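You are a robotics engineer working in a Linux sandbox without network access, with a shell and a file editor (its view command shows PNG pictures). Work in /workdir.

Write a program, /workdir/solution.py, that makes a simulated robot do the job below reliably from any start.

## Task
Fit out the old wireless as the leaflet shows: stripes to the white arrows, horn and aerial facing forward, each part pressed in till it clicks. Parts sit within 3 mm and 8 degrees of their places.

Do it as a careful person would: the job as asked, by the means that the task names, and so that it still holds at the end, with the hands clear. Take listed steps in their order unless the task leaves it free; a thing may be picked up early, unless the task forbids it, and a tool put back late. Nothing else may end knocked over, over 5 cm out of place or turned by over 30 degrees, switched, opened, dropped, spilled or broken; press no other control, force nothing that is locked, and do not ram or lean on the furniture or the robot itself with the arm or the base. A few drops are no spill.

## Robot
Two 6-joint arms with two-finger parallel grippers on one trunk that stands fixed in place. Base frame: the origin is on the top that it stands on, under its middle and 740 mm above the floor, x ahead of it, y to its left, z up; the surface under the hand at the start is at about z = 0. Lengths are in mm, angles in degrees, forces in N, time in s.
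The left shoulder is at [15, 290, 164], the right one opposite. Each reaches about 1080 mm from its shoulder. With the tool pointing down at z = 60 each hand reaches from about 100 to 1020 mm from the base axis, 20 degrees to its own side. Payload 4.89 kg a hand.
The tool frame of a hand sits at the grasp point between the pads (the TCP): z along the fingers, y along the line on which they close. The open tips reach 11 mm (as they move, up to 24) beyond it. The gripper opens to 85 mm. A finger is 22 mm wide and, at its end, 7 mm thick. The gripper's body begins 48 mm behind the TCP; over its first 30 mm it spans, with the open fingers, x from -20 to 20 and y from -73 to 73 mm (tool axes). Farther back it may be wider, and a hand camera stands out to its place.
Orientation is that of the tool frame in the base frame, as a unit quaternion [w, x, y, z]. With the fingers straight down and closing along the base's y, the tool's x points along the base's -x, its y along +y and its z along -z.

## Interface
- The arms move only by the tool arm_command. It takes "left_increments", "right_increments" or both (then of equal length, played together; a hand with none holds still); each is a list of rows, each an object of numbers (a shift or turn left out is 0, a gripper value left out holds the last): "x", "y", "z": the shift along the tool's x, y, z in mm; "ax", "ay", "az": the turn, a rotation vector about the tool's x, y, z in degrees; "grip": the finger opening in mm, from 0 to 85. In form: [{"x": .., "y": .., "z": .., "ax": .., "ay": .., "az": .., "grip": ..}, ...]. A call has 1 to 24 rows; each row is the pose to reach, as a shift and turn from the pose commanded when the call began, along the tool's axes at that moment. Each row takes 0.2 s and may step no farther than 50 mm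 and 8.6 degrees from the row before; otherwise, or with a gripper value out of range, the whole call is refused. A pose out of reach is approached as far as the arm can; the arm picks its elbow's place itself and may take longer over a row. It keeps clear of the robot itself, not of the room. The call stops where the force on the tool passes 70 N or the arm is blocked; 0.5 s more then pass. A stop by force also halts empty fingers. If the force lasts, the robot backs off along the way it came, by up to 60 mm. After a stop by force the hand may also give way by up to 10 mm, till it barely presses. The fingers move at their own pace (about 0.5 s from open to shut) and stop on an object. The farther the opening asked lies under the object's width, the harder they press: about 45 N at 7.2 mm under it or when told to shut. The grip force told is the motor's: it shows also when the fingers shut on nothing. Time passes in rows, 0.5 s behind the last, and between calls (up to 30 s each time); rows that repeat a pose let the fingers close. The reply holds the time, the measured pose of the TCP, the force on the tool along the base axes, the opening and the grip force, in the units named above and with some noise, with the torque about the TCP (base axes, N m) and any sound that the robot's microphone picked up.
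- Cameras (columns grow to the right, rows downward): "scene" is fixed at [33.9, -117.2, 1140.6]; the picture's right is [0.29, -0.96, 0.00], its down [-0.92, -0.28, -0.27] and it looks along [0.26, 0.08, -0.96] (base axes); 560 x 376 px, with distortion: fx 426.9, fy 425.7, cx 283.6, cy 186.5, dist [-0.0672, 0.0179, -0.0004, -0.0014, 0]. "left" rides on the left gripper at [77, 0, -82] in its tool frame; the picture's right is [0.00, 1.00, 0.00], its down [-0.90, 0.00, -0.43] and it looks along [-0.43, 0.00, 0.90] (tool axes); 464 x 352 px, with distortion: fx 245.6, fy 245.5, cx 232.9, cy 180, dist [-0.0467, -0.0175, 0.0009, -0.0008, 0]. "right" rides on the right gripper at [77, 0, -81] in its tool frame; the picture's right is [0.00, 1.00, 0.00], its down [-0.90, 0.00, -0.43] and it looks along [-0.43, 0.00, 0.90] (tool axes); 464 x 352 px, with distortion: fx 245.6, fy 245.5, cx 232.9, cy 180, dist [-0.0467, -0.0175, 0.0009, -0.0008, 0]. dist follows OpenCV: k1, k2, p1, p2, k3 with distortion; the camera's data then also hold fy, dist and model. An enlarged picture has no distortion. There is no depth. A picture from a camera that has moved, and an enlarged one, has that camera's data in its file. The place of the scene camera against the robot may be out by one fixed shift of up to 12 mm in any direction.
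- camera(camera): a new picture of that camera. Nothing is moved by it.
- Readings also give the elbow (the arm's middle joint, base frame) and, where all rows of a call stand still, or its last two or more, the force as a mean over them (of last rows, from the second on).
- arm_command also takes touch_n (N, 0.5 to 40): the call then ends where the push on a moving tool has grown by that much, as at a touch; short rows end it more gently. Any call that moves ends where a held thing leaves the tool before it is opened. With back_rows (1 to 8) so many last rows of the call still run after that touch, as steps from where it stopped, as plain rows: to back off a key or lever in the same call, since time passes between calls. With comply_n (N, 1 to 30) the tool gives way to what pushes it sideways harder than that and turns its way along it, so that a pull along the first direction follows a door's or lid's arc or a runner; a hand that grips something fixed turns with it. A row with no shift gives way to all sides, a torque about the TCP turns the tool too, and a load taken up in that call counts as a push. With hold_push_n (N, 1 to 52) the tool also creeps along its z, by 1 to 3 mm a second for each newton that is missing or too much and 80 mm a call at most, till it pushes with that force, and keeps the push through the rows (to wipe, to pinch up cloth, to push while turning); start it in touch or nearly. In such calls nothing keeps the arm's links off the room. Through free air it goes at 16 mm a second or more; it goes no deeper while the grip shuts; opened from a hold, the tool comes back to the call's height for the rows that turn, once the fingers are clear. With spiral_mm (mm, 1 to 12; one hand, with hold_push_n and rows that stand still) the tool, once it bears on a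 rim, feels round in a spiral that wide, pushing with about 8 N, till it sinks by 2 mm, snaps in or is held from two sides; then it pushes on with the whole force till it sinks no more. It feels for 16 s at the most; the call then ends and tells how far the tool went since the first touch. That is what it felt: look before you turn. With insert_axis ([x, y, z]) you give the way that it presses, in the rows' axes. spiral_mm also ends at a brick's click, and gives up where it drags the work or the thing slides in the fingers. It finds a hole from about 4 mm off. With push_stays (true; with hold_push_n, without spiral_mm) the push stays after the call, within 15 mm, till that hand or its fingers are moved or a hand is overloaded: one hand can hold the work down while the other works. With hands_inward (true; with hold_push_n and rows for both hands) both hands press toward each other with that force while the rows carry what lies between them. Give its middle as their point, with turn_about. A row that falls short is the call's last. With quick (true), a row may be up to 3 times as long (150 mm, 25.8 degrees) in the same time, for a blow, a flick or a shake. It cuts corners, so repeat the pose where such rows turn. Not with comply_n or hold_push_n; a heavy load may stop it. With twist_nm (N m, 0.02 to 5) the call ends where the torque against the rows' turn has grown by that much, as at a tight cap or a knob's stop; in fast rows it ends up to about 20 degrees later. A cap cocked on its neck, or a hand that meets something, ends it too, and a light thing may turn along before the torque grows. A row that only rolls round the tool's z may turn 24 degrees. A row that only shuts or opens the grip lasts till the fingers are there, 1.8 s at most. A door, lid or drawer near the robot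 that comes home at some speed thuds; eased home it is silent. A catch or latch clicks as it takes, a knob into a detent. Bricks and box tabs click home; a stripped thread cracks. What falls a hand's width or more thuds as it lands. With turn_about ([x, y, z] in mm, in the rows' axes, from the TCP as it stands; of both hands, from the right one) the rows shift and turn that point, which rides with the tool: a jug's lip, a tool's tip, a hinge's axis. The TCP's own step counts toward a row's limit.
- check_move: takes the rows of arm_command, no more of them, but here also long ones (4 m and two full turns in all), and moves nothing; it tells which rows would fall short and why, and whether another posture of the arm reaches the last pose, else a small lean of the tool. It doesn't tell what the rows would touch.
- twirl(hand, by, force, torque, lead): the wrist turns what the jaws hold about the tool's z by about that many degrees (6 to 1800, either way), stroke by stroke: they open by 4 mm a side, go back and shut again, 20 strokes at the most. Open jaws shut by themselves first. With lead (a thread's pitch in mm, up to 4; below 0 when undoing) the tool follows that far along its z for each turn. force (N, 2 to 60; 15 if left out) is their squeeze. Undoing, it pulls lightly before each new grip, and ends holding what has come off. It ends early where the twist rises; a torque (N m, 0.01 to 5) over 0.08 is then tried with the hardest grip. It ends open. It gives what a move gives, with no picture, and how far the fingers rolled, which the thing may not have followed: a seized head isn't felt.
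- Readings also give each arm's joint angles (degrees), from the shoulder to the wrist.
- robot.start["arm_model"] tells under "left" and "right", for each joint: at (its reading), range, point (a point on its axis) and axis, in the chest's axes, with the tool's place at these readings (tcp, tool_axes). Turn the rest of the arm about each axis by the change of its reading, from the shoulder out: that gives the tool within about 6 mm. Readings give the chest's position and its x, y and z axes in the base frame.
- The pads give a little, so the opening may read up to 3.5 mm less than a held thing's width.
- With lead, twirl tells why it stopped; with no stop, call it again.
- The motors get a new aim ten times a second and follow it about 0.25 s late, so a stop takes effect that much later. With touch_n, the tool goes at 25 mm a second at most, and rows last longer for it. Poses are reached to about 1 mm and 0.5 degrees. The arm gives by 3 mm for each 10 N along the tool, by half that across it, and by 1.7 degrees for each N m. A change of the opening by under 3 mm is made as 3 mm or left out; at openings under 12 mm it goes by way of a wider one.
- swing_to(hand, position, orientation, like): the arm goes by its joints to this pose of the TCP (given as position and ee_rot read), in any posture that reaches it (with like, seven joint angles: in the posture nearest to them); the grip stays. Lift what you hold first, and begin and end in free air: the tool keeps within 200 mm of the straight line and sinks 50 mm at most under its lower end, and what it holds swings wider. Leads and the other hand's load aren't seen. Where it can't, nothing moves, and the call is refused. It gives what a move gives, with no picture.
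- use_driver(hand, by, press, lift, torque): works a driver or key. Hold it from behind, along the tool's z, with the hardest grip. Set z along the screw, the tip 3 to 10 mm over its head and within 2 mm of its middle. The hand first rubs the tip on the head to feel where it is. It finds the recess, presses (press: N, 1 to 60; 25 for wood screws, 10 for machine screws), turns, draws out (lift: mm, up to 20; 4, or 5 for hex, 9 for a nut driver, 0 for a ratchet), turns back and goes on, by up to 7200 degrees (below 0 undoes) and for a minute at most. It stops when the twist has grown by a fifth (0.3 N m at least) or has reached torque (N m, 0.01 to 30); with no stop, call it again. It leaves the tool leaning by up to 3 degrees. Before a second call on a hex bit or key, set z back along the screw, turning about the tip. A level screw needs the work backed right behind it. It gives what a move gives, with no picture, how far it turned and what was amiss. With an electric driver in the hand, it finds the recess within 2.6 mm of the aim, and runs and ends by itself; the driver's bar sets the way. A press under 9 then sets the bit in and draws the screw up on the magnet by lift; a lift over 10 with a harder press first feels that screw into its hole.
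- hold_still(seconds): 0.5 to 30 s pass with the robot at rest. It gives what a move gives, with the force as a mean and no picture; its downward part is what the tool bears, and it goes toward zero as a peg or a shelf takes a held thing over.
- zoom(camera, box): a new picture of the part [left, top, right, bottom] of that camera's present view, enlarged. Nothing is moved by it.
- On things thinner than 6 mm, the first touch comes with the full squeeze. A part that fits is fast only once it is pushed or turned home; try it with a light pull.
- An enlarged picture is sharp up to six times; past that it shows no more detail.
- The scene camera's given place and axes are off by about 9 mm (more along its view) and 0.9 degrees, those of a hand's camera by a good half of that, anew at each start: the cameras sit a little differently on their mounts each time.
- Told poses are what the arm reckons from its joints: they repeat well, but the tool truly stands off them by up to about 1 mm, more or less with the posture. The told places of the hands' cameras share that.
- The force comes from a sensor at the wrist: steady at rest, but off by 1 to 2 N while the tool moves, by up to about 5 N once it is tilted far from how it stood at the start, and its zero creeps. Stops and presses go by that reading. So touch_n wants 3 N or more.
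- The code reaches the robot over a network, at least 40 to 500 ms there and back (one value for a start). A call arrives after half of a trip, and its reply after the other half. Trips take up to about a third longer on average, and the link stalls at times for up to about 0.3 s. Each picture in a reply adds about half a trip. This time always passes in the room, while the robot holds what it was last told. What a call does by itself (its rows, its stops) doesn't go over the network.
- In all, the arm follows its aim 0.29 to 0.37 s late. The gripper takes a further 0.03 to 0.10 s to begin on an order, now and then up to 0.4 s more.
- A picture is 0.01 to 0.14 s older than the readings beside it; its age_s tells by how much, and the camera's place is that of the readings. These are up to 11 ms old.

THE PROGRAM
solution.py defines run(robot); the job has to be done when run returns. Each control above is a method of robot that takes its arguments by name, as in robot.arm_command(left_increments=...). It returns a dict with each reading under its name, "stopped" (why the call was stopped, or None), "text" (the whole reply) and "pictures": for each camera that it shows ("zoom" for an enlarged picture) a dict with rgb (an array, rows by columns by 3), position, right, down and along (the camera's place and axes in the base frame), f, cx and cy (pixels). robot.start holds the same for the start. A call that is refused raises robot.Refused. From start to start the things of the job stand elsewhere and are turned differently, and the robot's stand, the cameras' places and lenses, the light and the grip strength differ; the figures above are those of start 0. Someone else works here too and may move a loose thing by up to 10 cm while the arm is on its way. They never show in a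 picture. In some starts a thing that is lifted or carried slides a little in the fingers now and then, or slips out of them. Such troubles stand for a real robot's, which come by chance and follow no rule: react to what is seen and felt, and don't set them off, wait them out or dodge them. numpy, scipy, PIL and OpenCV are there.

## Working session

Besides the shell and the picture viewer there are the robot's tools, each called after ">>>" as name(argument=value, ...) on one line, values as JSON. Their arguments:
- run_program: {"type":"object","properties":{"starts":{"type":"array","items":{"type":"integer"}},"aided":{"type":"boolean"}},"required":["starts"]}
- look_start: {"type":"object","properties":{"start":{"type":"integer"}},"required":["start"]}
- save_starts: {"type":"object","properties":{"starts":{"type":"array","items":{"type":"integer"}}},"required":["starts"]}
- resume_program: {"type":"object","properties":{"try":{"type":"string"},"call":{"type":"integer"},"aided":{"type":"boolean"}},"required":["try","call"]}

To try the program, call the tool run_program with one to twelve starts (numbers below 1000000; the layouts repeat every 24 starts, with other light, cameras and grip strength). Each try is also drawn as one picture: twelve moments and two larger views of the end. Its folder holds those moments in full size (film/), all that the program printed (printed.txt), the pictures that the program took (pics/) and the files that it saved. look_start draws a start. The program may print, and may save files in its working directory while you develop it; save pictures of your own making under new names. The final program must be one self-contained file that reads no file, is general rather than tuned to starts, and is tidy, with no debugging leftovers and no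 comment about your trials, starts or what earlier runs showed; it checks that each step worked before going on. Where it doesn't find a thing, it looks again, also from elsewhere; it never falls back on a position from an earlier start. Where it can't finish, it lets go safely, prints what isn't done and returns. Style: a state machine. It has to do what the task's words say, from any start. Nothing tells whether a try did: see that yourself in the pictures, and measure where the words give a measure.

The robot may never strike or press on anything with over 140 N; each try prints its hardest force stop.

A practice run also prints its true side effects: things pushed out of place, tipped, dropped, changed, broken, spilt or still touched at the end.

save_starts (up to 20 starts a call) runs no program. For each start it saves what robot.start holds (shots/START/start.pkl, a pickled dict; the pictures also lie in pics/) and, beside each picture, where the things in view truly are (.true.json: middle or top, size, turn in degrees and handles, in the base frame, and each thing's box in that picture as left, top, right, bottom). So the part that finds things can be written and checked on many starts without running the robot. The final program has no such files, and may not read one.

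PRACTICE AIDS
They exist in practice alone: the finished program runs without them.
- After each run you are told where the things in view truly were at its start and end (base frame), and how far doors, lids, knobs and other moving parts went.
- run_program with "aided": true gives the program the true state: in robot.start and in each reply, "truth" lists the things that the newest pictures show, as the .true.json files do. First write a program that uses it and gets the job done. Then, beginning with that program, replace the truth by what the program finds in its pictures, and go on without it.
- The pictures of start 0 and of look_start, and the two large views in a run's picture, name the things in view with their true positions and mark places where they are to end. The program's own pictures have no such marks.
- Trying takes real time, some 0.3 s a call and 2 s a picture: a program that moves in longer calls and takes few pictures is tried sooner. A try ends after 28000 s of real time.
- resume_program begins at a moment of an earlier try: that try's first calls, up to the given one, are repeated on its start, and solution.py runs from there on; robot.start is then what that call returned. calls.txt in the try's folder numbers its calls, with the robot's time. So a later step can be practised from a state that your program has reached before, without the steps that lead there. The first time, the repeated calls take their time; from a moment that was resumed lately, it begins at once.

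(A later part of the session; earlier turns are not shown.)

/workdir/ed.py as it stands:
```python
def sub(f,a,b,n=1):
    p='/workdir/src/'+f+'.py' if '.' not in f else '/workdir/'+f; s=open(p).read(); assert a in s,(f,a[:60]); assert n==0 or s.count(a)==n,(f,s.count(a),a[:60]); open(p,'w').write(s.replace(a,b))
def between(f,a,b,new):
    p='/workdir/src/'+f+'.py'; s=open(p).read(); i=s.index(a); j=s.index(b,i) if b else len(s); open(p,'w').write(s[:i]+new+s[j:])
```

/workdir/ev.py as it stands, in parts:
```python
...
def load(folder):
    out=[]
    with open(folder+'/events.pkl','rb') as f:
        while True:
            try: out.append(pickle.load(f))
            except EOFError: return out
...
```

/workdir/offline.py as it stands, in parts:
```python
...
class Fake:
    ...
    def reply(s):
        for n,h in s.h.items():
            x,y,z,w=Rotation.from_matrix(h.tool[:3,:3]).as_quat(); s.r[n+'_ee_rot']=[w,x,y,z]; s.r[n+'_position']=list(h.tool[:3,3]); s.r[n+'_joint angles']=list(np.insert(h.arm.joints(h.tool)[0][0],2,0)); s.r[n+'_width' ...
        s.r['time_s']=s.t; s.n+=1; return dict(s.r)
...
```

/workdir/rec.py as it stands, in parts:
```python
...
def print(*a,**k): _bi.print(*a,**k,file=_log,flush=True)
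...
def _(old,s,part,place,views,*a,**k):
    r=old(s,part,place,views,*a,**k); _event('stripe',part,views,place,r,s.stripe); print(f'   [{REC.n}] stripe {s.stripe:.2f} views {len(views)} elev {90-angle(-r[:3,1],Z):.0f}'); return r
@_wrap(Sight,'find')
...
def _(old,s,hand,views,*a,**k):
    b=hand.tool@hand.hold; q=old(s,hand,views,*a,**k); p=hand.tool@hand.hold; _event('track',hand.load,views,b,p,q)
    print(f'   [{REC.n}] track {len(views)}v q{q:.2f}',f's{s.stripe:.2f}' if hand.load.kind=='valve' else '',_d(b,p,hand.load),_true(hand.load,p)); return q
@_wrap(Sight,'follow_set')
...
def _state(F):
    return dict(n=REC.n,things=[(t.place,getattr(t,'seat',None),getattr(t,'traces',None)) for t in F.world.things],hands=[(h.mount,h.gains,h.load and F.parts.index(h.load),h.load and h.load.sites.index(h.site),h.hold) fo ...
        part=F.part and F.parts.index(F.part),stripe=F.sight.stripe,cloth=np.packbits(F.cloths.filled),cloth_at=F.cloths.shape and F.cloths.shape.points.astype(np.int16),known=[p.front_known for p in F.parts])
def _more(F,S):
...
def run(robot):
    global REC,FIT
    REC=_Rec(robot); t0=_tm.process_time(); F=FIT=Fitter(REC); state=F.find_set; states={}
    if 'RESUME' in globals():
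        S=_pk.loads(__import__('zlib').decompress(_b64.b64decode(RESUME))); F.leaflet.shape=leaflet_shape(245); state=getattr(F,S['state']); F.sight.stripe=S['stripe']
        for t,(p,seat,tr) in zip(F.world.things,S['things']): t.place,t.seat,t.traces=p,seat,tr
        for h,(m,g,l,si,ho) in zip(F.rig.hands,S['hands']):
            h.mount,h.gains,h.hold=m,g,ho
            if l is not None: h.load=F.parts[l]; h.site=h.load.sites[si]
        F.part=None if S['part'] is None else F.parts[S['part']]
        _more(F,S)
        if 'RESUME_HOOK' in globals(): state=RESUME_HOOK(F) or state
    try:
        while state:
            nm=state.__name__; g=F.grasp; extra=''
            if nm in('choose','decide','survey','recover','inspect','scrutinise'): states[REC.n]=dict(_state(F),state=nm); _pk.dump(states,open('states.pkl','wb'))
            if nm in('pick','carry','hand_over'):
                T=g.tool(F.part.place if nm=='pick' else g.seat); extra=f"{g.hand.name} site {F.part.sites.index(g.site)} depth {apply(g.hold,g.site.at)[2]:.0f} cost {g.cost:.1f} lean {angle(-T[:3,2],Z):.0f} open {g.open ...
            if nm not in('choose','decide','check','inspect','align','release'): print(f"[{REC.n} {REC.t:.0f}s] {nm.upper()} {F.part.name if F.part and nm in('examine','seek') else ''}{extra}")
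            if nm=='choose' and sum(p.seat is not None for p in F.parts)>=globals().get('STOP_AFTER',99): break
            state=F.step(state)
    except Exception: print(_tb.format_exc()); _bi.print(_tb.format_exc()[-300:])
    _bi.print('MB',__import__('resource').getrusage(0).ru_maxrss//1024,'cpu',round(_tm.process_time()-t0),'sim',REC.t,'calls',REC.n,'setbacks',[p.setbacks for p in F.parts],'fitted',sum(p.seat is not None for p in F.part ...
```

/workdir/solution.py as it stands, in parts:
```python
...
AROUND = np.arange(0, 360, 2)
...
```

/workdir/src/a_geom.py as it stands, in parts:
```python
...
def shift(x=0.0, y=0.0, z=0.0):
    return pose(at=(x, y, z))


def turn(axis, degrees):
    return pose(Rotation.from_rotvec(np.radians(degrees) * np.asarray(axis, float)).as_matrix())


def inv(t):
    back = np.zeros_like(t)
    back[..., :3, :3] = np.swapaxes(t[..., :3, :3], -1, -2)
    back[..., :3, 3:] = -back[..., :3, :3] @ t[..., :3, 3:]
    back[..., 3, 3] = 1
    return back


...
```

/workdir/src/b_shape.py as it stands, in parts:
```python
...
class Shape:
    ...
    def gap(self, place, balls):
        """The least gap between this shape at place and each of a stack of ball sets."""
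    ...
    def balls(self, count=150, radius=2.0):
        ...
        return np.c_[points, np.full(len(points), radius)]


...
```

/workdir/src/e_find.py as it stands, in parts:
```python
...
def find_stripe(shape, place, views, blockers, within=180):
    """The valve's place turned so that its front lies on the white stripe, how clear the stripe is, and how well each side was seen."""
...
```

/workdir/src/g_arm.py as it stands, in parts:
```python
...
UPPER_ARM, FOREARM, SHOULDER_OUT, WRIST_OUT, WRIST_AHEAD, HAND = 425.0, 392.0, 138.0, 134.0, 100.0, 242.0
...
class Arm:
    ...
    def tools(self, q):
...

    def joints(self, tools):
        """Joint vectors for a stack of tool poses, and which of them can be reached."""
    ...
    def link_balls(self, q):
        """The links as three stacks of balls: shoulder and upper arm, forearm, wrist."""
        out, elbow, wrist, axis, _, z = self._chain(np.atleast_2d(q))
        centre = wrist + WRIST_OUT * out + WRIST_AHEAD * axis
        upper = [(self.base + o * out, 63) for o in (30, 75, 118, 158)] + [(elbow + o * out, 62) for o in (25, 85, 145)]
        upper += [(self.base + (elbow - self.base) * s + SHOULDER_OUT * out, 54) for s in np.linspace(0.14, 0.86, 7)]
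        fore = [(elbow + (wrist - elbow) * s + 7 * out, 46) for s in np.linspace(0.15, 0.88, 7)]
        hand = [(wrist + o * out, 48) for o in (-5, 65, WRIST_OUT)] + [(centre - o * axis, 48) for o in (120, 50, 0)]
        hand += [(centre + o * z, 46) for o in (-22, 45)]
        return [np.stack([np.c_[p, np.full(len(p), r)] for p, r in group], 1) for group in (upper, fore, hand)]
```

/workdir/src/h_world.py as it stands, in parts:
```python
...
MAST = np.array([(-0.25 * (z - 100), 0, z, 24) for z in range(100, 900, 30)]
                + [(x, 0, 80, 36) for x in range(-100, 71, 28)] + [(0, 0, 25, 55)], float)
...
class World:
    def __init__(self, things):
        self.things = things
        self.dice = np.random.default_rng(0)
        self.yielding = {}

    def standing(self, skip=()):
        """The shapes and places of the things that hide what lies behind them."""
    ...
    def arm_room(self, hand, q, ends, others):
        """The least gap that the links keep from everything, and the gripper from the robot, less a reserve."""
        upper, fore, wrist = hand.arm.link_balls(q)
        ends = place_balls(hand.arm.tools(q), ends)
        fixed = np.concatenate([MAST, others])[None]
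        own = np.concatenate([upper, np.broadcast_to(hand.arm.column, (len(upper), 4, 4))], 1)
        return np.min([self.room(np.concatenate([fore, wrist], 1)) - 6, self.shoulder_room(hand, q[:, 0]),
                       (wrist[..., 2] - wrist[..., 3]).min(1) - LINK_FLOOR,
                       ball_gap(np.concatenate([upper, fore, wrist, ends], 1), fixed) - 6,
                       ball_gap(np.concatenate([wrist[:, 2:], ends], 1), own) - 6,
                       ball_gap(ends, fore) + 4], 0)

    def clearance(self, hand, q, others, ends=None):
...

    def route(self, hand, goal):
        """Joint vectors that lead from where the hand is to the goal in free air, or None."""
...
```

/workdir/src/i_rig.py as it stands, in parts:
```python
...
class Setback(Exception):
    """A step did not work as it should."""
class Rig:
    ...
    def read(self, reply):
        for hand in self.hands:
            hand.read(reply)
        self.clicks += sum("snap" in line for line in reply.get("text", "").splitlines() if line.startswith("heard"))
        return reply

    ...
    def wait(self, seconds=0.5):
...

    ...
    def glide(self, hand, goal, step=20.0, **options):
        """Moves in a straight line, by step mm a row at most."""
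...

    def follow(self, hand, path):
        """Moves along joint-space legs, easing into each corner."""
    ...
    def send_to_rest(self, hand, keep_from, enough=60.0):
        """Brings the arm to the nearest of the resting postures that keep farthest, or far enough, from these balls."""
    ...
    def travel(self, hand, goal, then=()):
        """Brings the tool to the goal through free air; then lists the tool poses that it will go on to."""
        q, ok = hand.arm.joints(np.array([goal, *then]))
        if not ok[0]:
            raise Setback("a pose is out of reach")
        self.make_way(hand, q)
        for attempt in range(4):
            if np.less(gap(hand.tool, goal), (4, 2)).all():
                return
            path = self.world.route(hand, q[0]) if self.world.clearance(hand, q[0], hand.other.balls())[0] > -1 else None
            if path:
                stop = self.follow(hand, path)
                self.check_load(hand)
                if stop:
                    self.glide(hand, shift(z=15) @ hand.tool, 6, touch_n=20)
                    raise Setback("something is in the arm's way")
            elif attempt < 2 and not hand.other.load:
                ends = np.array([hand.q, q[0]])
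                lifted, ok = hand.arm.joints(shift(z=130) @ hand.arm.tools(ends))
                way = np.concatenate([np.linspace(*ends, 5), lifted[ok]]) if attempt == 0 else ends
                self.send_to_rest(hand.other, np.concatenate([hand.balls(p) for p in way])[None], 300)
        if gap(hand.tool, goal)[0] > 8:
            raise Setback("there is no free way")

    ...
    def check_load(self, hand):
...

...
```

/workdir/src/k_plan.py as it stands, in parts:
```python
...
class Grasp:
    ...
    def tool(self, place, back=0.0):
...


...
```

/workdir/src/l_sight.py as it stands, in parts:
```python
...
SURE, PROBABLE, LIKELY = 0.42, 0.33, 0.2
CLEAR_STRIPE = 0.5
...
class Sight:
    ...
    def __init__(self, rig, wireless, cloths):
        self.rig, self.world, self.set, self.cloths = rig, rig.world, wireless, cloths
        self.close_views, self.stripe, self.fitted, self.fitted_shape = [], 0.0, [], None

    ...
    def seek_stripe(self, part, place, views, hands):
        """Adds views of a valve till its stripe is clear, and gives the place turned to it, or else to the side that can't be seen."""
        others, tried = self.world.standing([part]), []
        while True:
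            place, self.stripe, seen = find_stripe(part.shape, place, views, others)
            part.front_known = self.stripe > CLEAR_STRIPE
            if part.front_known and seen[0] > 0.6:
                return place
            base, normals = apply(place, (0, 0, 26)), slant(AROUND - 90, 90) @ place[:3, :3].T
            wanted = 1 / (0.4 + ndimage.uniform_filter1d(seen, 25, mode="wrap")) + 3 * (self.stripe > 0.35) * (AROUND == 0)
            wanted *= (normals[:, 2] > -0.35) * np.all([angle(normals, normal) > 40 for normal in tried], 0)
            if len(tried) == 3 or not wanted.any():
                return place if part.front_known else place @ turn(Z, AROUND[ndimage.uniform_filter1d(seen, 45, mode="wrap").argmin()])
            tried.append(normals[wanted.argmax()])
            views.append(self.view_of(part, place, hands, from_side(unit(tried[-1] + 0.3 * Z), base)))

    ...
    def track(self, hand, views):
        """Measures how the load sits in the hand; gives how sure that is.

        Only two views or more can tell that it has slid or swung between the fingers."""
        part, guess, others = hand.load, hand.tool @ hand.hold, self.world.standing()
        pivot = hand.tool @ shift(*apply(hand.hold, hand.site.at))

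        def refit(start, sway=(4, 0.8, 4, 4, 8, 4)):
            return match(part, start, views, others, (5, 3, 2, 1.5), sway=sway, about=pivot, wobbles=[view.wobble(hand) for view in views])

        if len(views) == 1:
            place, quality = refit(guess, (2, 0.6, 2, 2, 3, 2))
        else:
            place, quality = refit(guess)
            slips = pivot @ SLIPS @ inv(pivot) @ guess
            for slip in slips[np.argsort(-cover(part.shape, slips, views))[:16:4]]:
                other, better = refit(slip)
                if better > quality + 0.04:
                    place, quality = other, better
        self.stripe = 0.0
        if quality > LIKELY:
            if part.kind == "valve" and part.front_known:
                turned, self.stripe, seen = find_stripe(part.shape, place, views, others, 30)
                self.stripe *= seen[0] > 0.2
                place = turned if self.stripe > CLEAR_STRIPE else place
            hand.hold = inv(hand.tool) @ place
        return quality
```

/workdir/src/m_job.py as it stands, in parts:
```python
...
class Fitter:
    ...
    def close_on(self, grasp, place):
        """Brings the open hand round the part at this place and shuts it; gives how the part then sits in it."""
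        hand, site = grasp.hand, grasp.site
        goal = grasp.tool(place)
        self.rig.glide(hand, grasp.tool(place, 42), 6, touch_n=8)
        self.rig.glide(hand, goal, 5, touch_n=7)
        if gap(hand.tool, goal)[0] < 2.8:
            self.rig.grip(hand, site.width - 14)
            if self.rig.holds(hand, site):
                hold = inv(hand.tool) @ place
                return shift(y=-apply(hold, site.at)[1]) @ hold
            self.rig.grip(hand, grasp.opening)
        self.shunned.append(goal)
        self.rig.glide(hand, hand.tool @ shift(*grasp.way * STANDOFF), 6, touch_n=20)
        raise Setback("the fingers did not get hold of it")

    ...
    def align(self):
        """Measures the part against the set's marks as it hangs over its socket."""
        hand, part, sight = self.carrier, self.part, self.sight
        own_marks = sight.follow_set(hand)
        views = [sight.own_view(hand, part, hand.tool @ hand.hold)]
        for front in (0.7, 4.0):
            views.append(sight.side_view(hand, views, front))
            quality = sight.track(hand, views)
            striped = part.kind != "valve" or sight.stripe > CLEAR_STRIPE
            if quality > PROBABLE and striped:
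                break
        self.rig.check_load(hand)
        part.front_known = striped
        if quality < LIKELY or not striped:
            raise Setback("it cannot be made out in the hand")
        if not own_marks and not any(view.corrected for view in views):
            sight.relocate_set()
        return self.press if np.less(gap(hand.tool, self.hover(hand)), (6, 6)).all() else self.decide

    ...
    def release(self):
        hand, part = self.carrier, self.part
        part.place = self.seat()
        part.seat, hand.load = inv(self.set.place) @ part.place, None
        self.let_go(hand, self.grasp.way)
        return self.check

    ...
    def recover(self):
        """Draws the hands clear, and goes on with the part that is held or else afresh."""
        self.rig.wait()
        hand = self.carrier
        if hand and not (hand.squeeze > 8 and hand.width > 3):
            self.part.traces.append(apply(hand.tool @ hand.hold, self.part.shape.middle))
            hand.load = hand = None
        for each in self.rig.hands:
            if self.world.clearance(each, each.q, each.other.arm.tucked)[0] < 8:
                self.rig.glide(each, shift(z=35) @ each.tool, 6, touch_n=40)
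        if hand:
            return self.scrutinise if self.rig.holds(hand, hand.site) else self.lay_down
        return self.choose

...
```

```bash
cd /workdir && cat ed.py; grep -n "front_known" src/*.py rec.py ev.py t*.py | cut -c1-200; cat runs/016_start7/log.txt | tail -62 | cut -c1-170
```

```text
def sub(f,a,b,n=1):
    p='/workdir/src/'+f+'.py' if '.' not in f else '/workdir/'+f; s=open(p).read(); assert a in s,(f,a[:60]); assert n==0 or s.count(a)==n,(f,s.count(a),a[:60]); open(p,'w').write(s.replace(a,b))
def between(f,a,b,new):
    p='/workdir/src/'+f+'.py'; s=open(p).read(); i=s.index(a); j=s.index(b,i) if b else len(s); open(p,'w').write(s[:i]+new+s[j:])
src/c_parts.py:35:        self.front_known = kind != "valve"
src/l_sight.py:74:            part.front_known = self.stripe > CLEAR_STRIPE
src/l_sight.py:75:            if part.front_known and seen[0] > 0.6:
src/l_sight.py:81:                return place if part.front_known else place @ turn(Z, AROUND[ndimage.uniform_filter1d(seen, 45, mode="wrap").argmin()])
src/l_sight.py:192:            if part.kind == "valve" and part.front_known:
src/m_job.py:229:        return self.decide if quality > PROBABLE and part.front_known else self.scrutinise
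src/m_job.py:241:        if not part.front_known:
src/m_job.py:314:        part.front_known = striped
rec.py:68:        part=F.part and F.parts.index(F.part),stripe=F.sight.stripe,cloth=np.packbits(F.cloths.filled),cloth_at=F.cloths.shape and F.cloths.shape.points.astype(np.int16),known=[p.front_known
rec.py:73:    for p,k in zip(F.parts,S.get('known',[])): p.front_known=k
ev.py:54:    for p,k in zip(F.parts,S.get('known',[])): p.front_known=k
   [382] track 2v q0.51 s0.00 d[-0.7 -0.6 -0. ] r[ 0.7 -0.8 -0.3] err[-0.5 -0.5  0.6] tilt 8/7 yaw -2/-1
   [384] stripe 1.24 views 3 elev 2
[384 1171s] CARRY left site 0 depth 9 cost 0.9 lean 3 open 40 w 34.4
   [387] set True [ 0.  -0.1 -0.1] 0.01
   [389] set True [ 0.  -0.3 -0.3] -0.04
   [393] track 2v q0.54 s0.00 d[ 0.9  0.1 -0.4] r[-0.9  0.9 -0.5] err[-0.4  0.5 -0.4] tilt 1/1 yaw -177/-176
   [396] track 3v q0.53 s0.00 d[ 0.   0.1 -0.1] r[ 0.2 -0.2  0.1] err[-0.4  0.5 -0.5] tilt 1/1 yaw -177/-176
radio valve: it cannot be made out in the hand
[396 1196s] RECOVER 
[397 1199s] SCRUTINISE 
   [405] track 2v q0.51 s0.00 d[-0.3  0.2  0.3] r[ 0.9 -0.8 -0.3] err[ 0.1 -0.3  0.1] tilt 7/7 yaw -2/-1
   [407] stripe 1.22 views 3 elev 2
[407 1227s] CARRY left site 0 depth 10 cost 0.9 lean 3 open 40 w 34.4
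   [410] set True [-0.   0.4  0.1] 0.03
   [412] set True [ 0.2 -0.3  0.1] -0.02
   [416] track 2v q0.52 s0.00 d[ 0.2  0.1 -0.1] r[-0.9  1.2 -0.4] err[-0.9  0.1 -0.7] tilt 1/1 yaw -176/-176
   [419] track 3v q0.52 s0.00 d[ 0.   0.2 -0.2] r[ 0.1 -0.1 -0.6] err[-0.9  0.  -0.8] tilt 1/1 yaw -177/-176
radio valve: it cannot be made out in the hand
[419 1253s] RECOVER 
[420 1258s] SCRUTINISE 
   [429] track 2v q0.51 s0.00 d[-0.5 -0.3  0.5] r[ 0.5 -0.7 -0.4] err[-0.  -0.5 -0.3] tilt 7/7 yaw -3/-1
   [431] stripe 1.19 views 3 elev 2
[431 1288s] CARRY left site 0 depth 9 cost 1.0 lean 3 open 40 w 34.4
   [434] set True [-0.  -0.1 -0.2] -0.02
   [436] set True [-0. -0.  0.] 0.05
   [440] track 2v q0.54 s0.00 d[ 0.6  0.2 -0.3] r[-0.6  0.9 -0.5] err[-0.7  0.5  0.3] tilt 1/0 yaw -176/-176
   [443] track 3v q0.52 s0.00 d[ 0.1  0.  -0.3] r[ 0.1 -0.2 -0.7] err[-0.7  0.4  0.1] tilt 1/0 yaw -177/-176
radio valve: it cannot be made out in the hand
[443 1312s] RECOVER 
[444 1316s] SCRUTINISE 
   [453] track 2v q0.51 s0.00 d[-0.6 -0.   0.2] r[ 0.6 -0.4 -0.3] err[ 0.3  0.4 -0.4] tilt 7/7 yaw -3/-1
   [455] stripe 1.22 views 3 elev 2
[455 1345s] CARRY left site 0 depth 10 cost 0.9 lean 3 open 40 w 34.4
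   [458] set True [-0.   0.1 -0.1] -0.01
   [460] set True [-0.1  0.1  0.2] -0.02
   [464] track 2v q0.55 s0.00 d[ 0.4 -0.   0.3] r[-0.9  0.6 -0.4] err[-1.1  0.5 -0. ] tilt 1/0 yaw -176/-176
   [468] track 3v q0.53 s0.00 d[ 0.   0.  -0.1] r[ 0.2 -0.2 -0.6] err[-1.1  0.5 -0.1] tilt 1/0 yaw -177/-176
radio valve: it cannot be made out in the hand
[468 1370s] RECOVER 
[469 1374s] SCRUTINISE 
   [478] track 2v q0.53 s0.00 d[-1.9 -0.9  2.6] r[1.1 0.2 0.2] err[-0.2 -0.3  0.3] tilt 6/6 yaw -2/1
   [480] stripe 1.27 views 3 elev 1
[480 1403s] CARRY left site 0 depth 7 cost 1.0 lean 4 open 40 w 34.0
   [484] set True [ 0.1 -0.2 -0.2] 0.01
   [486] set True [-0.1  0.1  0.1] 0.02
   [490] track 2v q0.55 s0.00 d[ 0.2 -0.2 -0.3] r[-0.8  1.1 -0.5] err[-1.1  0.8 -0.9] tilt 1/1 yaw -177/-175
   [495] track 3v q0.54 s0.00 d[ 0.   0.2 -0. ] r[ 0.2 -0.2 -0.3] err[-1.1  0.8 -0. ] tilt 1/1 yaw -177/-175
radio valve: it cannot be made out in the hand
[495 1436s] RECOVER 
[496 1440s] SCRUTINISE 
   [505] track 2v q0.53 s0.00 d[-0.9  0.1  0.4] r[ 1.1 -0.5  0.9] err[-0.4 -0.1  0.3] tilt 6/5 yaw -0/1
   [507] stripe 1.05 views 3 elev 1
[507 1470s] CARRY left site 0 depth 7 cost 0.9 lean 5 open 40 w 34.0
   [510] set True [-0.1  0.2 -0.1] -0.01
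   [512] set True [-0.  -0.4  0.2] 0.01
   [516] track 2v q0.56 s0.00 d[ 0.4 -0.3 -0.4] r[-0.9  0.7  0.4] err[-0.3  0.3 -0.8] tilt 1/0 yaw -176/-176
   [520] track 3v q0.55 s0.00 d[0.  0.  0.2] r[ 0.2 -0.1  0.4] err[-0.2  0.3 -0.6] tilt 1/0 yaw -175/-176
radio valve: it cannot be made out in the hand
[520 1500s] GIVE_UP 
[527 1538s] FINISH 
[529 1545s] REPORT 
Not fitted: radio valve, radio valve, output valve, red coil, yellow coil, green coil, large knob, small knob, small knob, horn, aerial
```

```bash
cd /workdir && cat src/c_parts.py; sed -n '/^def find_stripe/,/^def /p' src/e_*.py
```

```text
class Thing:
    """Something on the table; its place is None while it is not known."""

    def __init__(self, name, shape, place=None, opaque=True):
        self.name, self.shape, self.place, self.opaque, self.holes = name, shape, place, opaque, []

    @property
    def middle(self):
        return apply(self.place, self.shape.middle)


class Site:
    """Where a part may be gripped: across its axis if it is round, else along it; only a firm site can press the part home.

    Any grip on it has its cost, and pressing by it the toll besides."""

    def __init__(self, at, axis, width, round=True, firm=True, cost=0.0, toll=0.0):
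        self.at, self.axis, self.width, self.round = np.array(at, float), unit(axis), width, round
        self.firm, self.cost, self.toll = firm, cost, toll


class Part(Thing):
    """A part with its seats in the set's frame, the length of its way into them and its grip sites.

    It is looked for by its keys, patches of one colour (colour, middle, radius),
    and rests with one of the directions ups of its own frame pointing up."""

    def __init__(self, kind, name, shape, keys, ups, seats, plunge, sites):
        super().__init__(name, shape)
        self.kind, self.keys, self.ups, self.seats, self.plunge, self.sites = kind, keys, ups, seats, plunge, sites
        self.step = name if kind == "valve" else kind
        self.balls, self.seat, self.traces, self.setbacks = shape.balls(), None, [], 0
        self.front_known = kind != "valve"

    def lose(self):
        """Forgets the part's place, but for a trace at which to begin looking."""
        self.traces.append(self.middle)
        self.place = None


def list_parts():
    """The parts in the leaflet's order."""
    def valve(name, shape, bulb, xs):
        sites = [Site((0, 0, 69), Z, 34.6), Site((0, 0, 60), Z, 33.6, firm=False, cost=0.3), Site((0, 0, 24), Z, 26, firm=False),
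                 Site((0, 0, 42), Z, 30, firm=False, cost=1.0)]
        return Part("valve", name, shape, [("brown", (0, 0, 24), 11), (bulb, (0, 0, 66), 15)], (X, Z), [shift(x, 58, -11) for x in xs], 25, sites)

    def coil(colour, radius, x):
        centre = (0, 0, 26 + radius)
        sites = [Site((0, 0, 9 + 2 * radius), Y, 15.2, round=False), Site(centre, Y, 2 * radius, cost=0.6),
                 Site((0, 0, 17), X, 32, round=False, firm=False)]
        return Part("coil", colour + " coil", coil_shape(colour, radius), [(colour, centre, 0.8 * radius)], (Y, Z, X),
                    [shift(x, 0, -12) @ turn(Z, a) for a in (0, 180)], 12, sites)

    def knob(name, radius, xs):
        flats = [Site((0, 0, 14), way, 1.58 * radius, round=False) for way in slant(range(15, 180, 30), 90)]
        return Part("knob", name, knob_shape(radius), [("red", (0, -0.4 * radius, 22), 4)], (Z, *slant(range(0, 360, 60), 28)),
                    [shift(x, -58, 0.5) for x in xs], 11.5, flats)

    chrome = valve_shape("steel")
    horn_sites = [Site((0, 0, 32), Z, 32), Site((0, 30, 84), (0, 0.55, 0.83), 18, toll=2.5), Site((0, 37, 104), Z, 21, toll=2.5)]
    aerial_sites = [Site((0, 0, 170), Y, 10, round=False), Site((0, 0, 36), Z, 22, cost=0.5)]
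    return [*(valve("radio valve", chrome, "steel", (-78, -26, 26)) for _ in range(3)),
            valve("output valve", valve_shape("blue"), "blue", (78,)),
            coil("red", 24, -90), coil("yellow", 28, 0), coil("green", 32, 90),
            knob("large knob", 22, (0,)), knob("small knob", 16, (-100, 100)), knob("small knob", 16, (-100, 100)),
            Part("horn", "horn", horn_shape(), [("black", (0, 0, 32), 13), ("brass", (0, -10, 125), 32)], (Y, X, -X, Z, X + Y, Y - X), [shift(-137.5, 58, 2)], 20, horn_sites),
            Part("aerial", "aerial", aerial_shape(), [("red", (0, 0, 140), 36)], (Z, Y),
                 [shift(137.5, 58, 2) @ turn(Z, a) for a in (0, 180)], 20, aerial_sites)]


def list_boards():
    """The two boards, each with the holes (kind of part, place of its foot) in which parts may stand."""
    valves = Thing("valve board", board_shape([(0, 25, 65, 20, 26), (0, 100, 65, 20, 26), (50, -85, 20, 20, 36)]))
    valves.holes = [("valve", (x, y, 15.5)) for x in (-40, 40) for y in (25, 100)] + [("horn", (50, -85, 16))]
    coils = Thing("coil board", board_shape([(0, 0, 115, 14, 26), (0, 100, 20, 20, 36)]))
    coils.holes = [("coil", (x, 0, 14)) for x in (-75, 0, 75)] + [("aerial", (0, 100, 16))]
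    return [valves, coils]
def find_stripe(shape, place, views, blockers, within=180):
    """The valve's place turned so that its front lies on the white stripe, how clear the stripe is, and how well each side was seen."""
    total, whole, worst = np.zeros(len(AROUND)), np.full(len(AROUND), 0.05), np.full(len(AROUND), 9.0)
    for view in views:
        seen = fit(shape, place, [view], blockers, (3.5, 2, 1.2), (2.5, 2.5, 2.5, 0.7, 0.7, 0.01), place @ shift(z=26))[0]
        pale, weight = base_bands(view, seen, [(shape, seen), *blockers])
        inner = np.sort([np.roll(pale, k) for k in range(-3, 4)], 0)[:4].mean(0)
        sides = [np.where(np.roll(weight, 8 * s) > 0.15, np.mean([np.roll(pale, k * s) for k in (7, 8, 9)], 0), 0) for s in (-1, 1)]
        score = inner - 0.7 * np.maximum(*sides) - 0.3 * np.minimum(*sides)
        weight = np.maximum(weight - 0.25, 0) * (np.roll(weight, 3) * np.roll(weight, -3) > 0)
        total, whole = total + weight * score, whole + weight
        worst = np.minimum(worst, np.where(weight > 0.25, ndimage.maximum_filter1d(score, 9, mode="wrap"), 9))
    score = np.minimum(total / whole, 2 * worst)
    best = np.where(np.abs(wrap(AROUND)) <= within, score, -9).argmax()
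    near = np.maximum(np.roll(score, 5 - best)[:11] - 0.5 * score[best], 1e-6)
    return place @ turn(Z, AROUND[best] + 2 * (near @ np.arange(-5, 6)) / near.sum()), score[best], np.roll(whole, -best)


# ---------------------------------------------------------------- fitting a shape to pictures

STEPS = np.linspace(-1, 1, 41)


def edge_profiles(view, shape, place, blockers, reach):
```

```bash
cd /workdir && cat > x1.py <<'E'
from ed import *
sub('c_parts','        self.front_known = kind != "valve"\n','        self.doubt = UNKNOWN if kind == "valve" else 0\n')
sub('c_parts','''    It is looked for by its keys, patches of one colour (colour, middle, radius),
    and rests with one of the directions ups of its own frame pointing up."""''','''    It is looked for by its keys, patches of one colour (colour, middle, radius),
    and rests with one of the directions ups of its own frame pointing up.
    A valve's outline doesn't tell its front: doubt is the angle by which that may be off."""''')
sub('c_parts','''    def lose(self):''','''    def unsettle(self):
        """Notes that the part may have been rolled a little."""
        self.doubt = max(self.doubt, 15 * (self.kind == "valve"))

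    def lose(self):''')
sub('c_parts','\n\nclass Thing:','\nUNKNOWN = 180\n\n\nclass Thing:')
sub('l_sight','self.close_views, self.stripe, self.fitted, self.fitted_shape = [], 0.0, [], None','self.close_views, self.fitted, self.fitted_shape = [], [], None')
sub('l_sight','''            place, self.stripe, seen = find_stripe(part.shape, place, views, others)
            part.front_known = self.stripe > CLEAR_STRIPE
            if part.front_known and seen[0] > 0.6:''','''            place, stripe, seen = find_stripe(part.shape, place, views, others)
            part.doubt = 0 if stripe > CLEAR_STRIPE else UNKNOWN
            if not part.doubt and seen[0] > 0.6:''')
sub('l_sight','3 * (self.stripe > 0.35)','3 * (stripe > 0.35)')
sub('l_sight','return place if part.front_known else place @ turn(Z, AROUND[ndimage.uniform_filter1d(seen, 45, mode="wrap").argmin()])','return place @ turn(Z, AROUND[ndimage.uniform_filter1d(seen, 45, mode="wrap").argmin()]) if part.doubt else place')
between('l_sight','        self.stripe = 0.0\n        if quality > LIKELY:',None,'''        if quality > LIKELY:
            if part.kind == "valve" and part.doubt < UNKNOWN:
                turned, stripe, seen = find_stripe(part.shape, place, views, others, 30)
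                if stripe > CLEAR_STRIPE and seen[0] > 0.2:
                    place, part.doubt = turned, 0
                elif np.roll(seen, 15)[:31].min() > 0.5:
                    part.doubt = UNKNOWN
            hand.hold = inv(hand.tool) @ place
        return quality
''')
sub('m_job','quality > PROBABLE and part.front_known else','quality > PROBABLE and part.doubt < UNKNOWN else')
sub('m_job','        if not part.front_known:\n','        if part.doubt:\n')
sub('m_job','''            striped = part.kind != "valve" or sight.stripe > CLEAR_STRIPE
            if quality > PROBABLE and striped:
                break
        self.rig.check_load(hand)
        part.front_known = striped
        if quality < LIKELY or not striped:''','''            if quality > PROBABLE and not part.doubt:
                break
        self.rig.check_load(hand)
        if quality < LIKELY or part.doubt:''')
sub('m_job','''        goal = grasp.tool(place)
        self.rig.glide(hand, grasp.tool(place, 42)''','''        goal = grasp.tool(place)
        self.part.unsettle()
        self.rig.glide(hand, grasp.tool(place, 42)''')
sub('m_job','''        self.rig.wait()
        hand = self.carrier
''','''        self.rig.wait()
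        self.part.unsettle()
        hand = self.carrier
''')
sub('rec.py',"r,s.stripe); print(f'   [{REC.n}] stripe {s.stripe:.2f} views","r,part.doubt); print(f'   [{REC.n}] stripe doubt {part.doubt} views")
sub('rec.py',"f's{s.stripe:.2f}' if","f'doubt {hand.load.doubt}' if")
sub('rec.py',"stripe=F.sight.stripe,","")
sub('rec.py',"known=[p.front_known for p in F.parts]","doubt=[p.doubt for p in F.parts]")
sub('rec.py',"for p,k in zip(F.parts,S.get('known',[])): p.front_known=k","for p,k in zip(F.parts,S.get('doubt',[])): p.doubt=k")
sub('rec.py',"; F.sight.stripe=S['stripe']","")
sub('ev.py',"for p,k in zip(F.parts,S.get('known',[])): p.front_known=k","for p,k in zip(F.parts,S.get('doubt',[])): p.doubt=k")
# the robot's own clearance
sub('g_arm','''        upper += [(self.base + (elbow - self.base) * s + SHOULDER_OUT * out, 54) for s in np.linspace(0.14, 0.86, 7)]
''','''        upper += [(self.base + (elbow - self.base) * s + SHOULDER_OUT * out, 54) for s in np.linspace(0.14, 0.74, 6)]
        upper += [(self.base + (elbow - self.base) * s + 158 * out, 75) for s in (0.81, 0.92, 1.02)]
''')
sub('h_world','''        fixed = np.concatenate([MAST, others])[None]
''','''        body = np.concatenate([MAST, hand.other.arm.column + (0, 0, 0, 11)]) + (0, 0, 0, self.reserve)
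        fixed = np.concatenate([body, others])[None]
''')
sub('h_world','own) - 6,','own) - 10,')
sub('h_world','''        self.yielding = {}

    def standing''','''        self.yielding, self.reserve = {}, 0.0

    def standing''')
sub('i_rig','''        self.clicks += sum("snap" in line for line in reply.get("text", "").splitlines() if line.startswith("heard"))
''','''        text = reply.get("text", "")
        self.clicks += sum("snap" in line for line in text.splitlines() if line.startswith("heard"))
        self.world.reserve = min(self.world.reserve + 4 * ("would meet the robot's body" in text), 24)
''')
between('i_rig','        for attempt in range(4):\n            if np.less(gap(hand.tool, goal), (4, 2))','        if gap(hand.tool, goal)[0] > 8:','''        for attempt in range(4):
            if attempt in (1, 2) and not hand.other.load:
                ends = np.array([hand.q, q[0]])
                lifted, ok = hand.arm.joints(shift(z=130) @ hand.arm.tools(ends))
                way = np.concatenate([np.linspace(*ends, 5), lifted[ok]]) if attempt == 1 else ends
                self.send_to_rest(hand.other, np.concatenate([hand.balls(p) for p in way])[None], 300)
            there = np.less(gap(hand.tool, goal), (4, 2)).all()
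            path = not there and self.world.clearance(hand, q[0], hand.other.balls())[0] > -1 and self.world.route(hand, q[0])
            if path:
                stop = self.follow(hand, path)
                self.check_load(hand)
                if stop:
                    self.glide(hand, shift(z=15) @ hand.tool, 6, touch_n=20)
                    raise Setback("something is in the arm's way")
            if np.less(gap(hand.tool, goal), (4, 2)).all():
                return
''')
sub('m_job','''        part.seat, hand.load = inv(self.set.place) @ part.place, None
''','''        part.seat, hand.load, self.world.reserve = inv(self.set.place) @ part.place, None, 0.0
''')
E
python x1.py; grep -n "stripe" src/m_job.py rec.py | cut -c1-160; grep -n "horn" runs/016_start0/log.txt | head -3; sed -n '/EXAMINE horn/,$p' runs/016_start0/log.txt | cut -c1-170 | head -150
```

```text
src/m_job.py:133:            place = self.sight.seek_stripe(part, place, self.sight.close_views, self.rig.hands)
src/m_job.py:243:            hand.hold = inv(hand.tool) @ sight.seek_stripe(part, hand.tool @ hand.hold, views, [hand.other])
rec.py:40:@_wrap(Sight,'seek_stripe')
rec.py:42:    r=old(s,part,place,views,*a,**k); _event('stripe',part,views,place,r,part.doubt); print(f'   [{REC.n}] stripe doubt {part.doubt} views {len(views)
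3:   [74] study horn q0.82 at [344. 307.  34.] err[-0.6  1.   0.5] tilt 80/79 yaw -88/-89
4:   [74] find horn [344. 307.  34.]
164:   [430] study horn q0.41 at [337. 276.  41.] err[-1.6  2.2  9.6] tilt 89/87 yaw -107/-99
[798 2106s] EXAMINE horn
   [805] study horn q0.42 at [345. 273.  52.] err[-0.6  0.7 20.5] tilt 88/92 yaw 79/-97
[805 2125s] PICK right site 0 depth 10 cost 6.9 lean 39 open 45 w 56.8
   [811] last look d[ 1.8  0.9 -0.2] r[-0.6  0.7 -1.5] err[-0.6  1.9 22.2] tilt 87/92 yaw 80/-97
   [816] track 1v q0.36  d[-1.2  3.1 -0.4] r[-3.6 -0.1  3.7] err[-0.8  1.  25.8] tilt 84/93 yaw 80/-98
[816 2156s] HAND_OVER left site 2 depth 10 cost 4.6 lean 30 open 32 w 33.9
   [822] track 2v q0.40  d[ 1.7 -0.2  0. ] r[ 0.4  1.4 -3.5] err[-7.7  9.2 23.1] tilt 79/88 yaw 115/-72
horn: the fingers did not get hold of it
[827 2184s] RECOVER 
[828 2185s] SCRUTINISE 
   [833] track 2v q0.25  d[ 0.7 -2.6 -4.3] r[3.7 0.9 3.4] err[-11.2  -8.4  20.5] tilt 93/99 yaw 36/-129
   [837] track 3v q0.32  d[-1.9 -2.4  3.7] r[ 2.2 -2.8 -4.8] err[-7.5 -9.6 17.7] tilt 97/99 yaw 31/-129
[837 2204s] HAND_OVER left site 2 depth 10 cost 4.6 lean 30 open 32 w 33.9
   [842] track 2v q0.38  d[-5.  -0.3  0.5] r[ 0.3 -4.6 -0.3] err[-4.2  5.1 17.3] tilt 86/88 yaw 109/-72
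horn: the fingers did not get hold of it
[848 2230s] RECOVER 
[849 2231s] SCRUTINISE 
   [855] track 2v q0.29  d[-2.1  0.5 -1.8] r[ 0.1 -2.   1.3] err[-14.5 -11.    8.8] tilt 121/118 yaw -48/-150
   [859] track 3v q0.32  d[-0.6 -1.7  2.1] r[ 1.7 -1.2 -4.9] err[-12.4 -11.3   7.2] tilt 122/118 yaw -39/-150
[859 2257s] HAND_OVER left site 2 depth 10 cost 4.7 lean 30 open 32 w 33.6
   [866] track 2v q0.36  d[ 0.1 -0.1  0.1] r[-0.2  0.5  1.4] err[-2.7  3.7 16.9] tilt 88/90 yaw 106/-70
horn: the fingers did not get hold of it
[871 2289s] RECOVER 
[872 2291s] SCRUTINISE 
   [878] track 2v q0.37  d[-2.2 -2.2  1.2] r[ 3.3 -3.2 -0.5] err[-11.8 -12.1   4.1] tilt 125/119 yaw -42/-150
[878 2304s] HAND_OVER left site 2 depth 10 cost 4.6 lean 30 open 32 w 33.6
   [883] track 2v q0.35  d[ 0.4 -1.2 -3.2] r[0.8 1.3 2.2] err[-3.7 -0.9 16. ] tilt 90/90 yaw 127/-48
     [885] stop:  touch [[-1.1, -0.4, -0.1]]
horn: the fingers did not get hold of it
[887 2327s] RECOVER 
[888 2328s] SCRUTINISE 
   [893] track 2v q0.30  d[ 0.2 -0.4  3.8] r[0.6 0.2 0.1] err[ -4.5 -15.    3. ] tilt 131/126 yaw -30/-130
   [897] track 3v q0.28  d[-1.7 -1.  -0.7] r[ 1.1 -2.1 -4.1] err[ -5.5 -13.4   2.3] tilt 133/126 yaw -24/-130
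[897 2348s] HAND_OVER left site 2 depth 10 cost 4.7 lean 30 open 32 w 33.6
   [902] track 2v q0.31  d[ 0.1 -0.6 -1.1] r[ 0.4 -0.3 -2.1] err[-1.3 -0.5 14. ] tilt 93/91 yaw 124/-48
     [904] stop:  touch [[0.9, -0.3, -0.7]]
horn: the fingers did not get hold of it
[905 2373s] RECOVER 
[906 2374s] SCRUTINISE 
   [912] track 2v q0.31  d[-0.2  0.2  1.6] r[ 0.3 -0.2  1.5] err[ -4.6 -13.6   1.1] tilt 133/126 yaw -23/-130
   [915] track 3v q0.27  d[-0.2  0.1  0.2] r[ 0.  -0.2 -0.2] err[ -4.6 -13.5   0.8] tilt 134/126 yaw -23/-130
[915 2393s] HAND_OVER left site 2 depth 10 cost 4.7 lean 30 open 32 w 33.6
   [920] track 2v q0.36  d[ 0.3  0.  -3.4] r[-0.5 -0.5 -3.2] err[ 2.2 -6.2 14.8] tilt 94/90 yaw 135/-36
     [922] stop:  touch [[0.5, -0.7, -1.0]]
horn: the fingers did not get hold of it
[923 2415s] RECOVER 
[924 2417s] SCRUTINISE 
   [929] track 2v q0.31  d[ 1.8  2.1 -3.4] r[-0.6  2.4 -2.5] err[  0.3 -18.3   8.2] tilt 130/125 yaw 18/-98
   [932] track 3v q0.24  d[-0.2  0.4 -1. ] r[-0.1  0.2 -0.5] err[ -0.5 -18.8   8.7] tilt 130/125 yaw 19/-98
[932 2429s] HAND_OVER left site 2 depth 10 cost 4.5 lean 22 open 32 w 33.6
   [938] track 2v q0.34  d[-2.1 -0.6  3.6] r[-0.6 -3.8 -2.3] err[ 3.1 -6.3 17.4] tilt 93/92 yaw 134/-35
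     [940] stop:  touch [[-0.6, -0.7, 0.4]]
horn: the fingers did not get hold of it
[942 2456s] RECOVER 
[943 2457s] SCRUTINISE 
   [949] track 2v q0.28  d[ 0.9  1.2 -2.6] r[ 0.5  1.3 -4.2] err[  0.8 -19.8   7.4] tilt 133/126 yaw 28/-97
   [952] track 3v q0.24  d[0.9 0.5 2. ] r[-0.6  0.5  0.8] err[  2.8 -19.2   7.4] tilt 132/126 yaw 27/-97
[952 2475s] HAND_OVER left site 2 depth 10 cost 4.6 lean 30 open 32 w 33.6
   [958] track 2v q0.29  d[-2.  -0.7  1.3] r[-0.3 -2.9 -1. ] err[ 3.9 -7.2 18.6] tilt 93/93 yaw 133/-35
     [960] stop:  touch [[0.8, -0.5, -1.0]]
horn: the fingers did not get hold of it
[961 2501s] RECOVER 
[962 2503s] SCRUTINISE 
   [968] track 2v q0.23  d[-0.7 -0.4 -2.2] r[ 1.6 -0.5 -2.2] err[  0.7 -20.2   5.6] tilt 135/126 yaw 30/-96
   [972] track 3v q0.24  d[0.6 0.  2.5] r[-0.9  0.5  0.1] err[  2.8 -19.8   4.1] tilt 135/126 yaw 30/-96
[972 2521s] HAND_OVER left site 2 depth 10 cost 4.7 lean 30 open 32 w 33.6
   [977] track 2v q0.33  d[ 0.6  0.9 -0.2] r[-0.9  0.3  1. ] err[ 4.7 -5.7 20.3] tilt 93/94 yaw 133/-34
     [979] stop:  touch [[0.6, -0.7, -0.8]]
horn: the fingers did not get hold of it
[980 2542s] RECOVER 
[981 2543s] SCRUTINISE 
   [986] track 2v q0.26  d[-1.2  1.1 -3.2] r[ 0.6 -0.5 -1.6] err[  0.3 -22.8   5.9] tilt 135/127 yaw 31/-96
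   [989] track 3v q0.24  d[ 1.1 -0.1  2.1] r[0.  1.4 1.2] err[  2.5 -22.    5.2] tilt 134/127 yaw 30/-96
[989 2555s] HAND_OVER left site 2 depth 10 cost 4.7 lean 30 open 32 w 33.6
   [994] track 2v q0.38  d[3.7 6.  0.9] r[-6.7  2.9  1.9] err[ 3.4 -4.6 28. ] tilt 86/95 yaw 137/-33
horn: the fingers did not get hold of it
[999 2579s] GIVE_UP 
horn: there is no room to lay it down
[999 2579s] FINISH 
[1001 2588s] REPORT 
Not fitted: horn, aerial
```

```bash
cd /workdir && sed -n '150,170p' runs/016_start0/log.txt | cut -c1-170; python ev.py 016_start0 74 430 805 816 833; sed -n '/^def horn_shape/,/^def /p' src/c_models.py
```

```text
[386 1077s] MAKE_ROOM 
radio valve: the fingers have no room round it
[386 1077s] RECOVER 
[387 1089s] EXAMINE radio valve
   [391] study radio valve q0.51 at [392. 398.  23.] err[ 0.6 -0.8 -5.1] tilt 91/86 yaw -173/-77
   [398] stripe 0.46 views 5 elev -49
[398 1117s] PUSH 
   [402] last look d[-1.2  2.2  0.4] r[-2.4 -1.4  0. ] err[ 0.  -0.5 -2.6] tilt 88/86 yaw -177/-77
     [404] stop:  touch [[0.3, -1.0, -0.7]]
radio valve: it had to be pushed clear first
[406 1142s] RECOVER 
[407 1143s] REVIEW 
   [421] study radio valve q0.42 at [391. 362.  27.] err[-0.  -2.8 -2.1] tilt 101/90 yaw 104/-176
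   [421] find radio valve [391. 362.  27.]
   [430] study horn q0.41 at [337. 276.  41.] err[-1.6  2.2  9.6] tilt 89/87 yaw -107/-99
   [438] study horn q0.25 at [380. 254.  71.] err[ 40.6 -20.1  40.4] tilt 112/87 yaw 93/-99
   [448] study horn q0.47 at [339. 284.  51.] err[-0.4  9.6 20.2] tilt 87/87 yaw 85/-99
   [448] find horn [339. 284.  51.]
[448 1266s] EXAMINE radio valve
   [452] study radio valve q0.51 at [392. 363.  23.] err[ 0.9 -2.2 -5.9] tilt 97/90 yaw 108/-176
   [457] stripe 0.40 views 5 elev -59
def horn_shape():
    neck = [(0, 44, 5), (9.5, 62.5, 6.5), (28, 80.5, 8.6), (37.5, 100, 10.2), (34, 116, 11.8), (22, 122.5, 13)]
    bell = [(13.3, 0), (16.9, 15), (22.6, 28), (30.3, 38), (42, 45), (30, 38.01)]
    return Shape([rod("steel", 4, 0, 20, sides=16), lathe("black", [(0, 20), (16, 20), (16, 42.5), (14.5, 44), (0, 44)]),
                  tube("brass", neck), lathe("brass", bell, shift(0, 22, 122.5) @ turn(X, 84.5))])


def aerial_shape():
```

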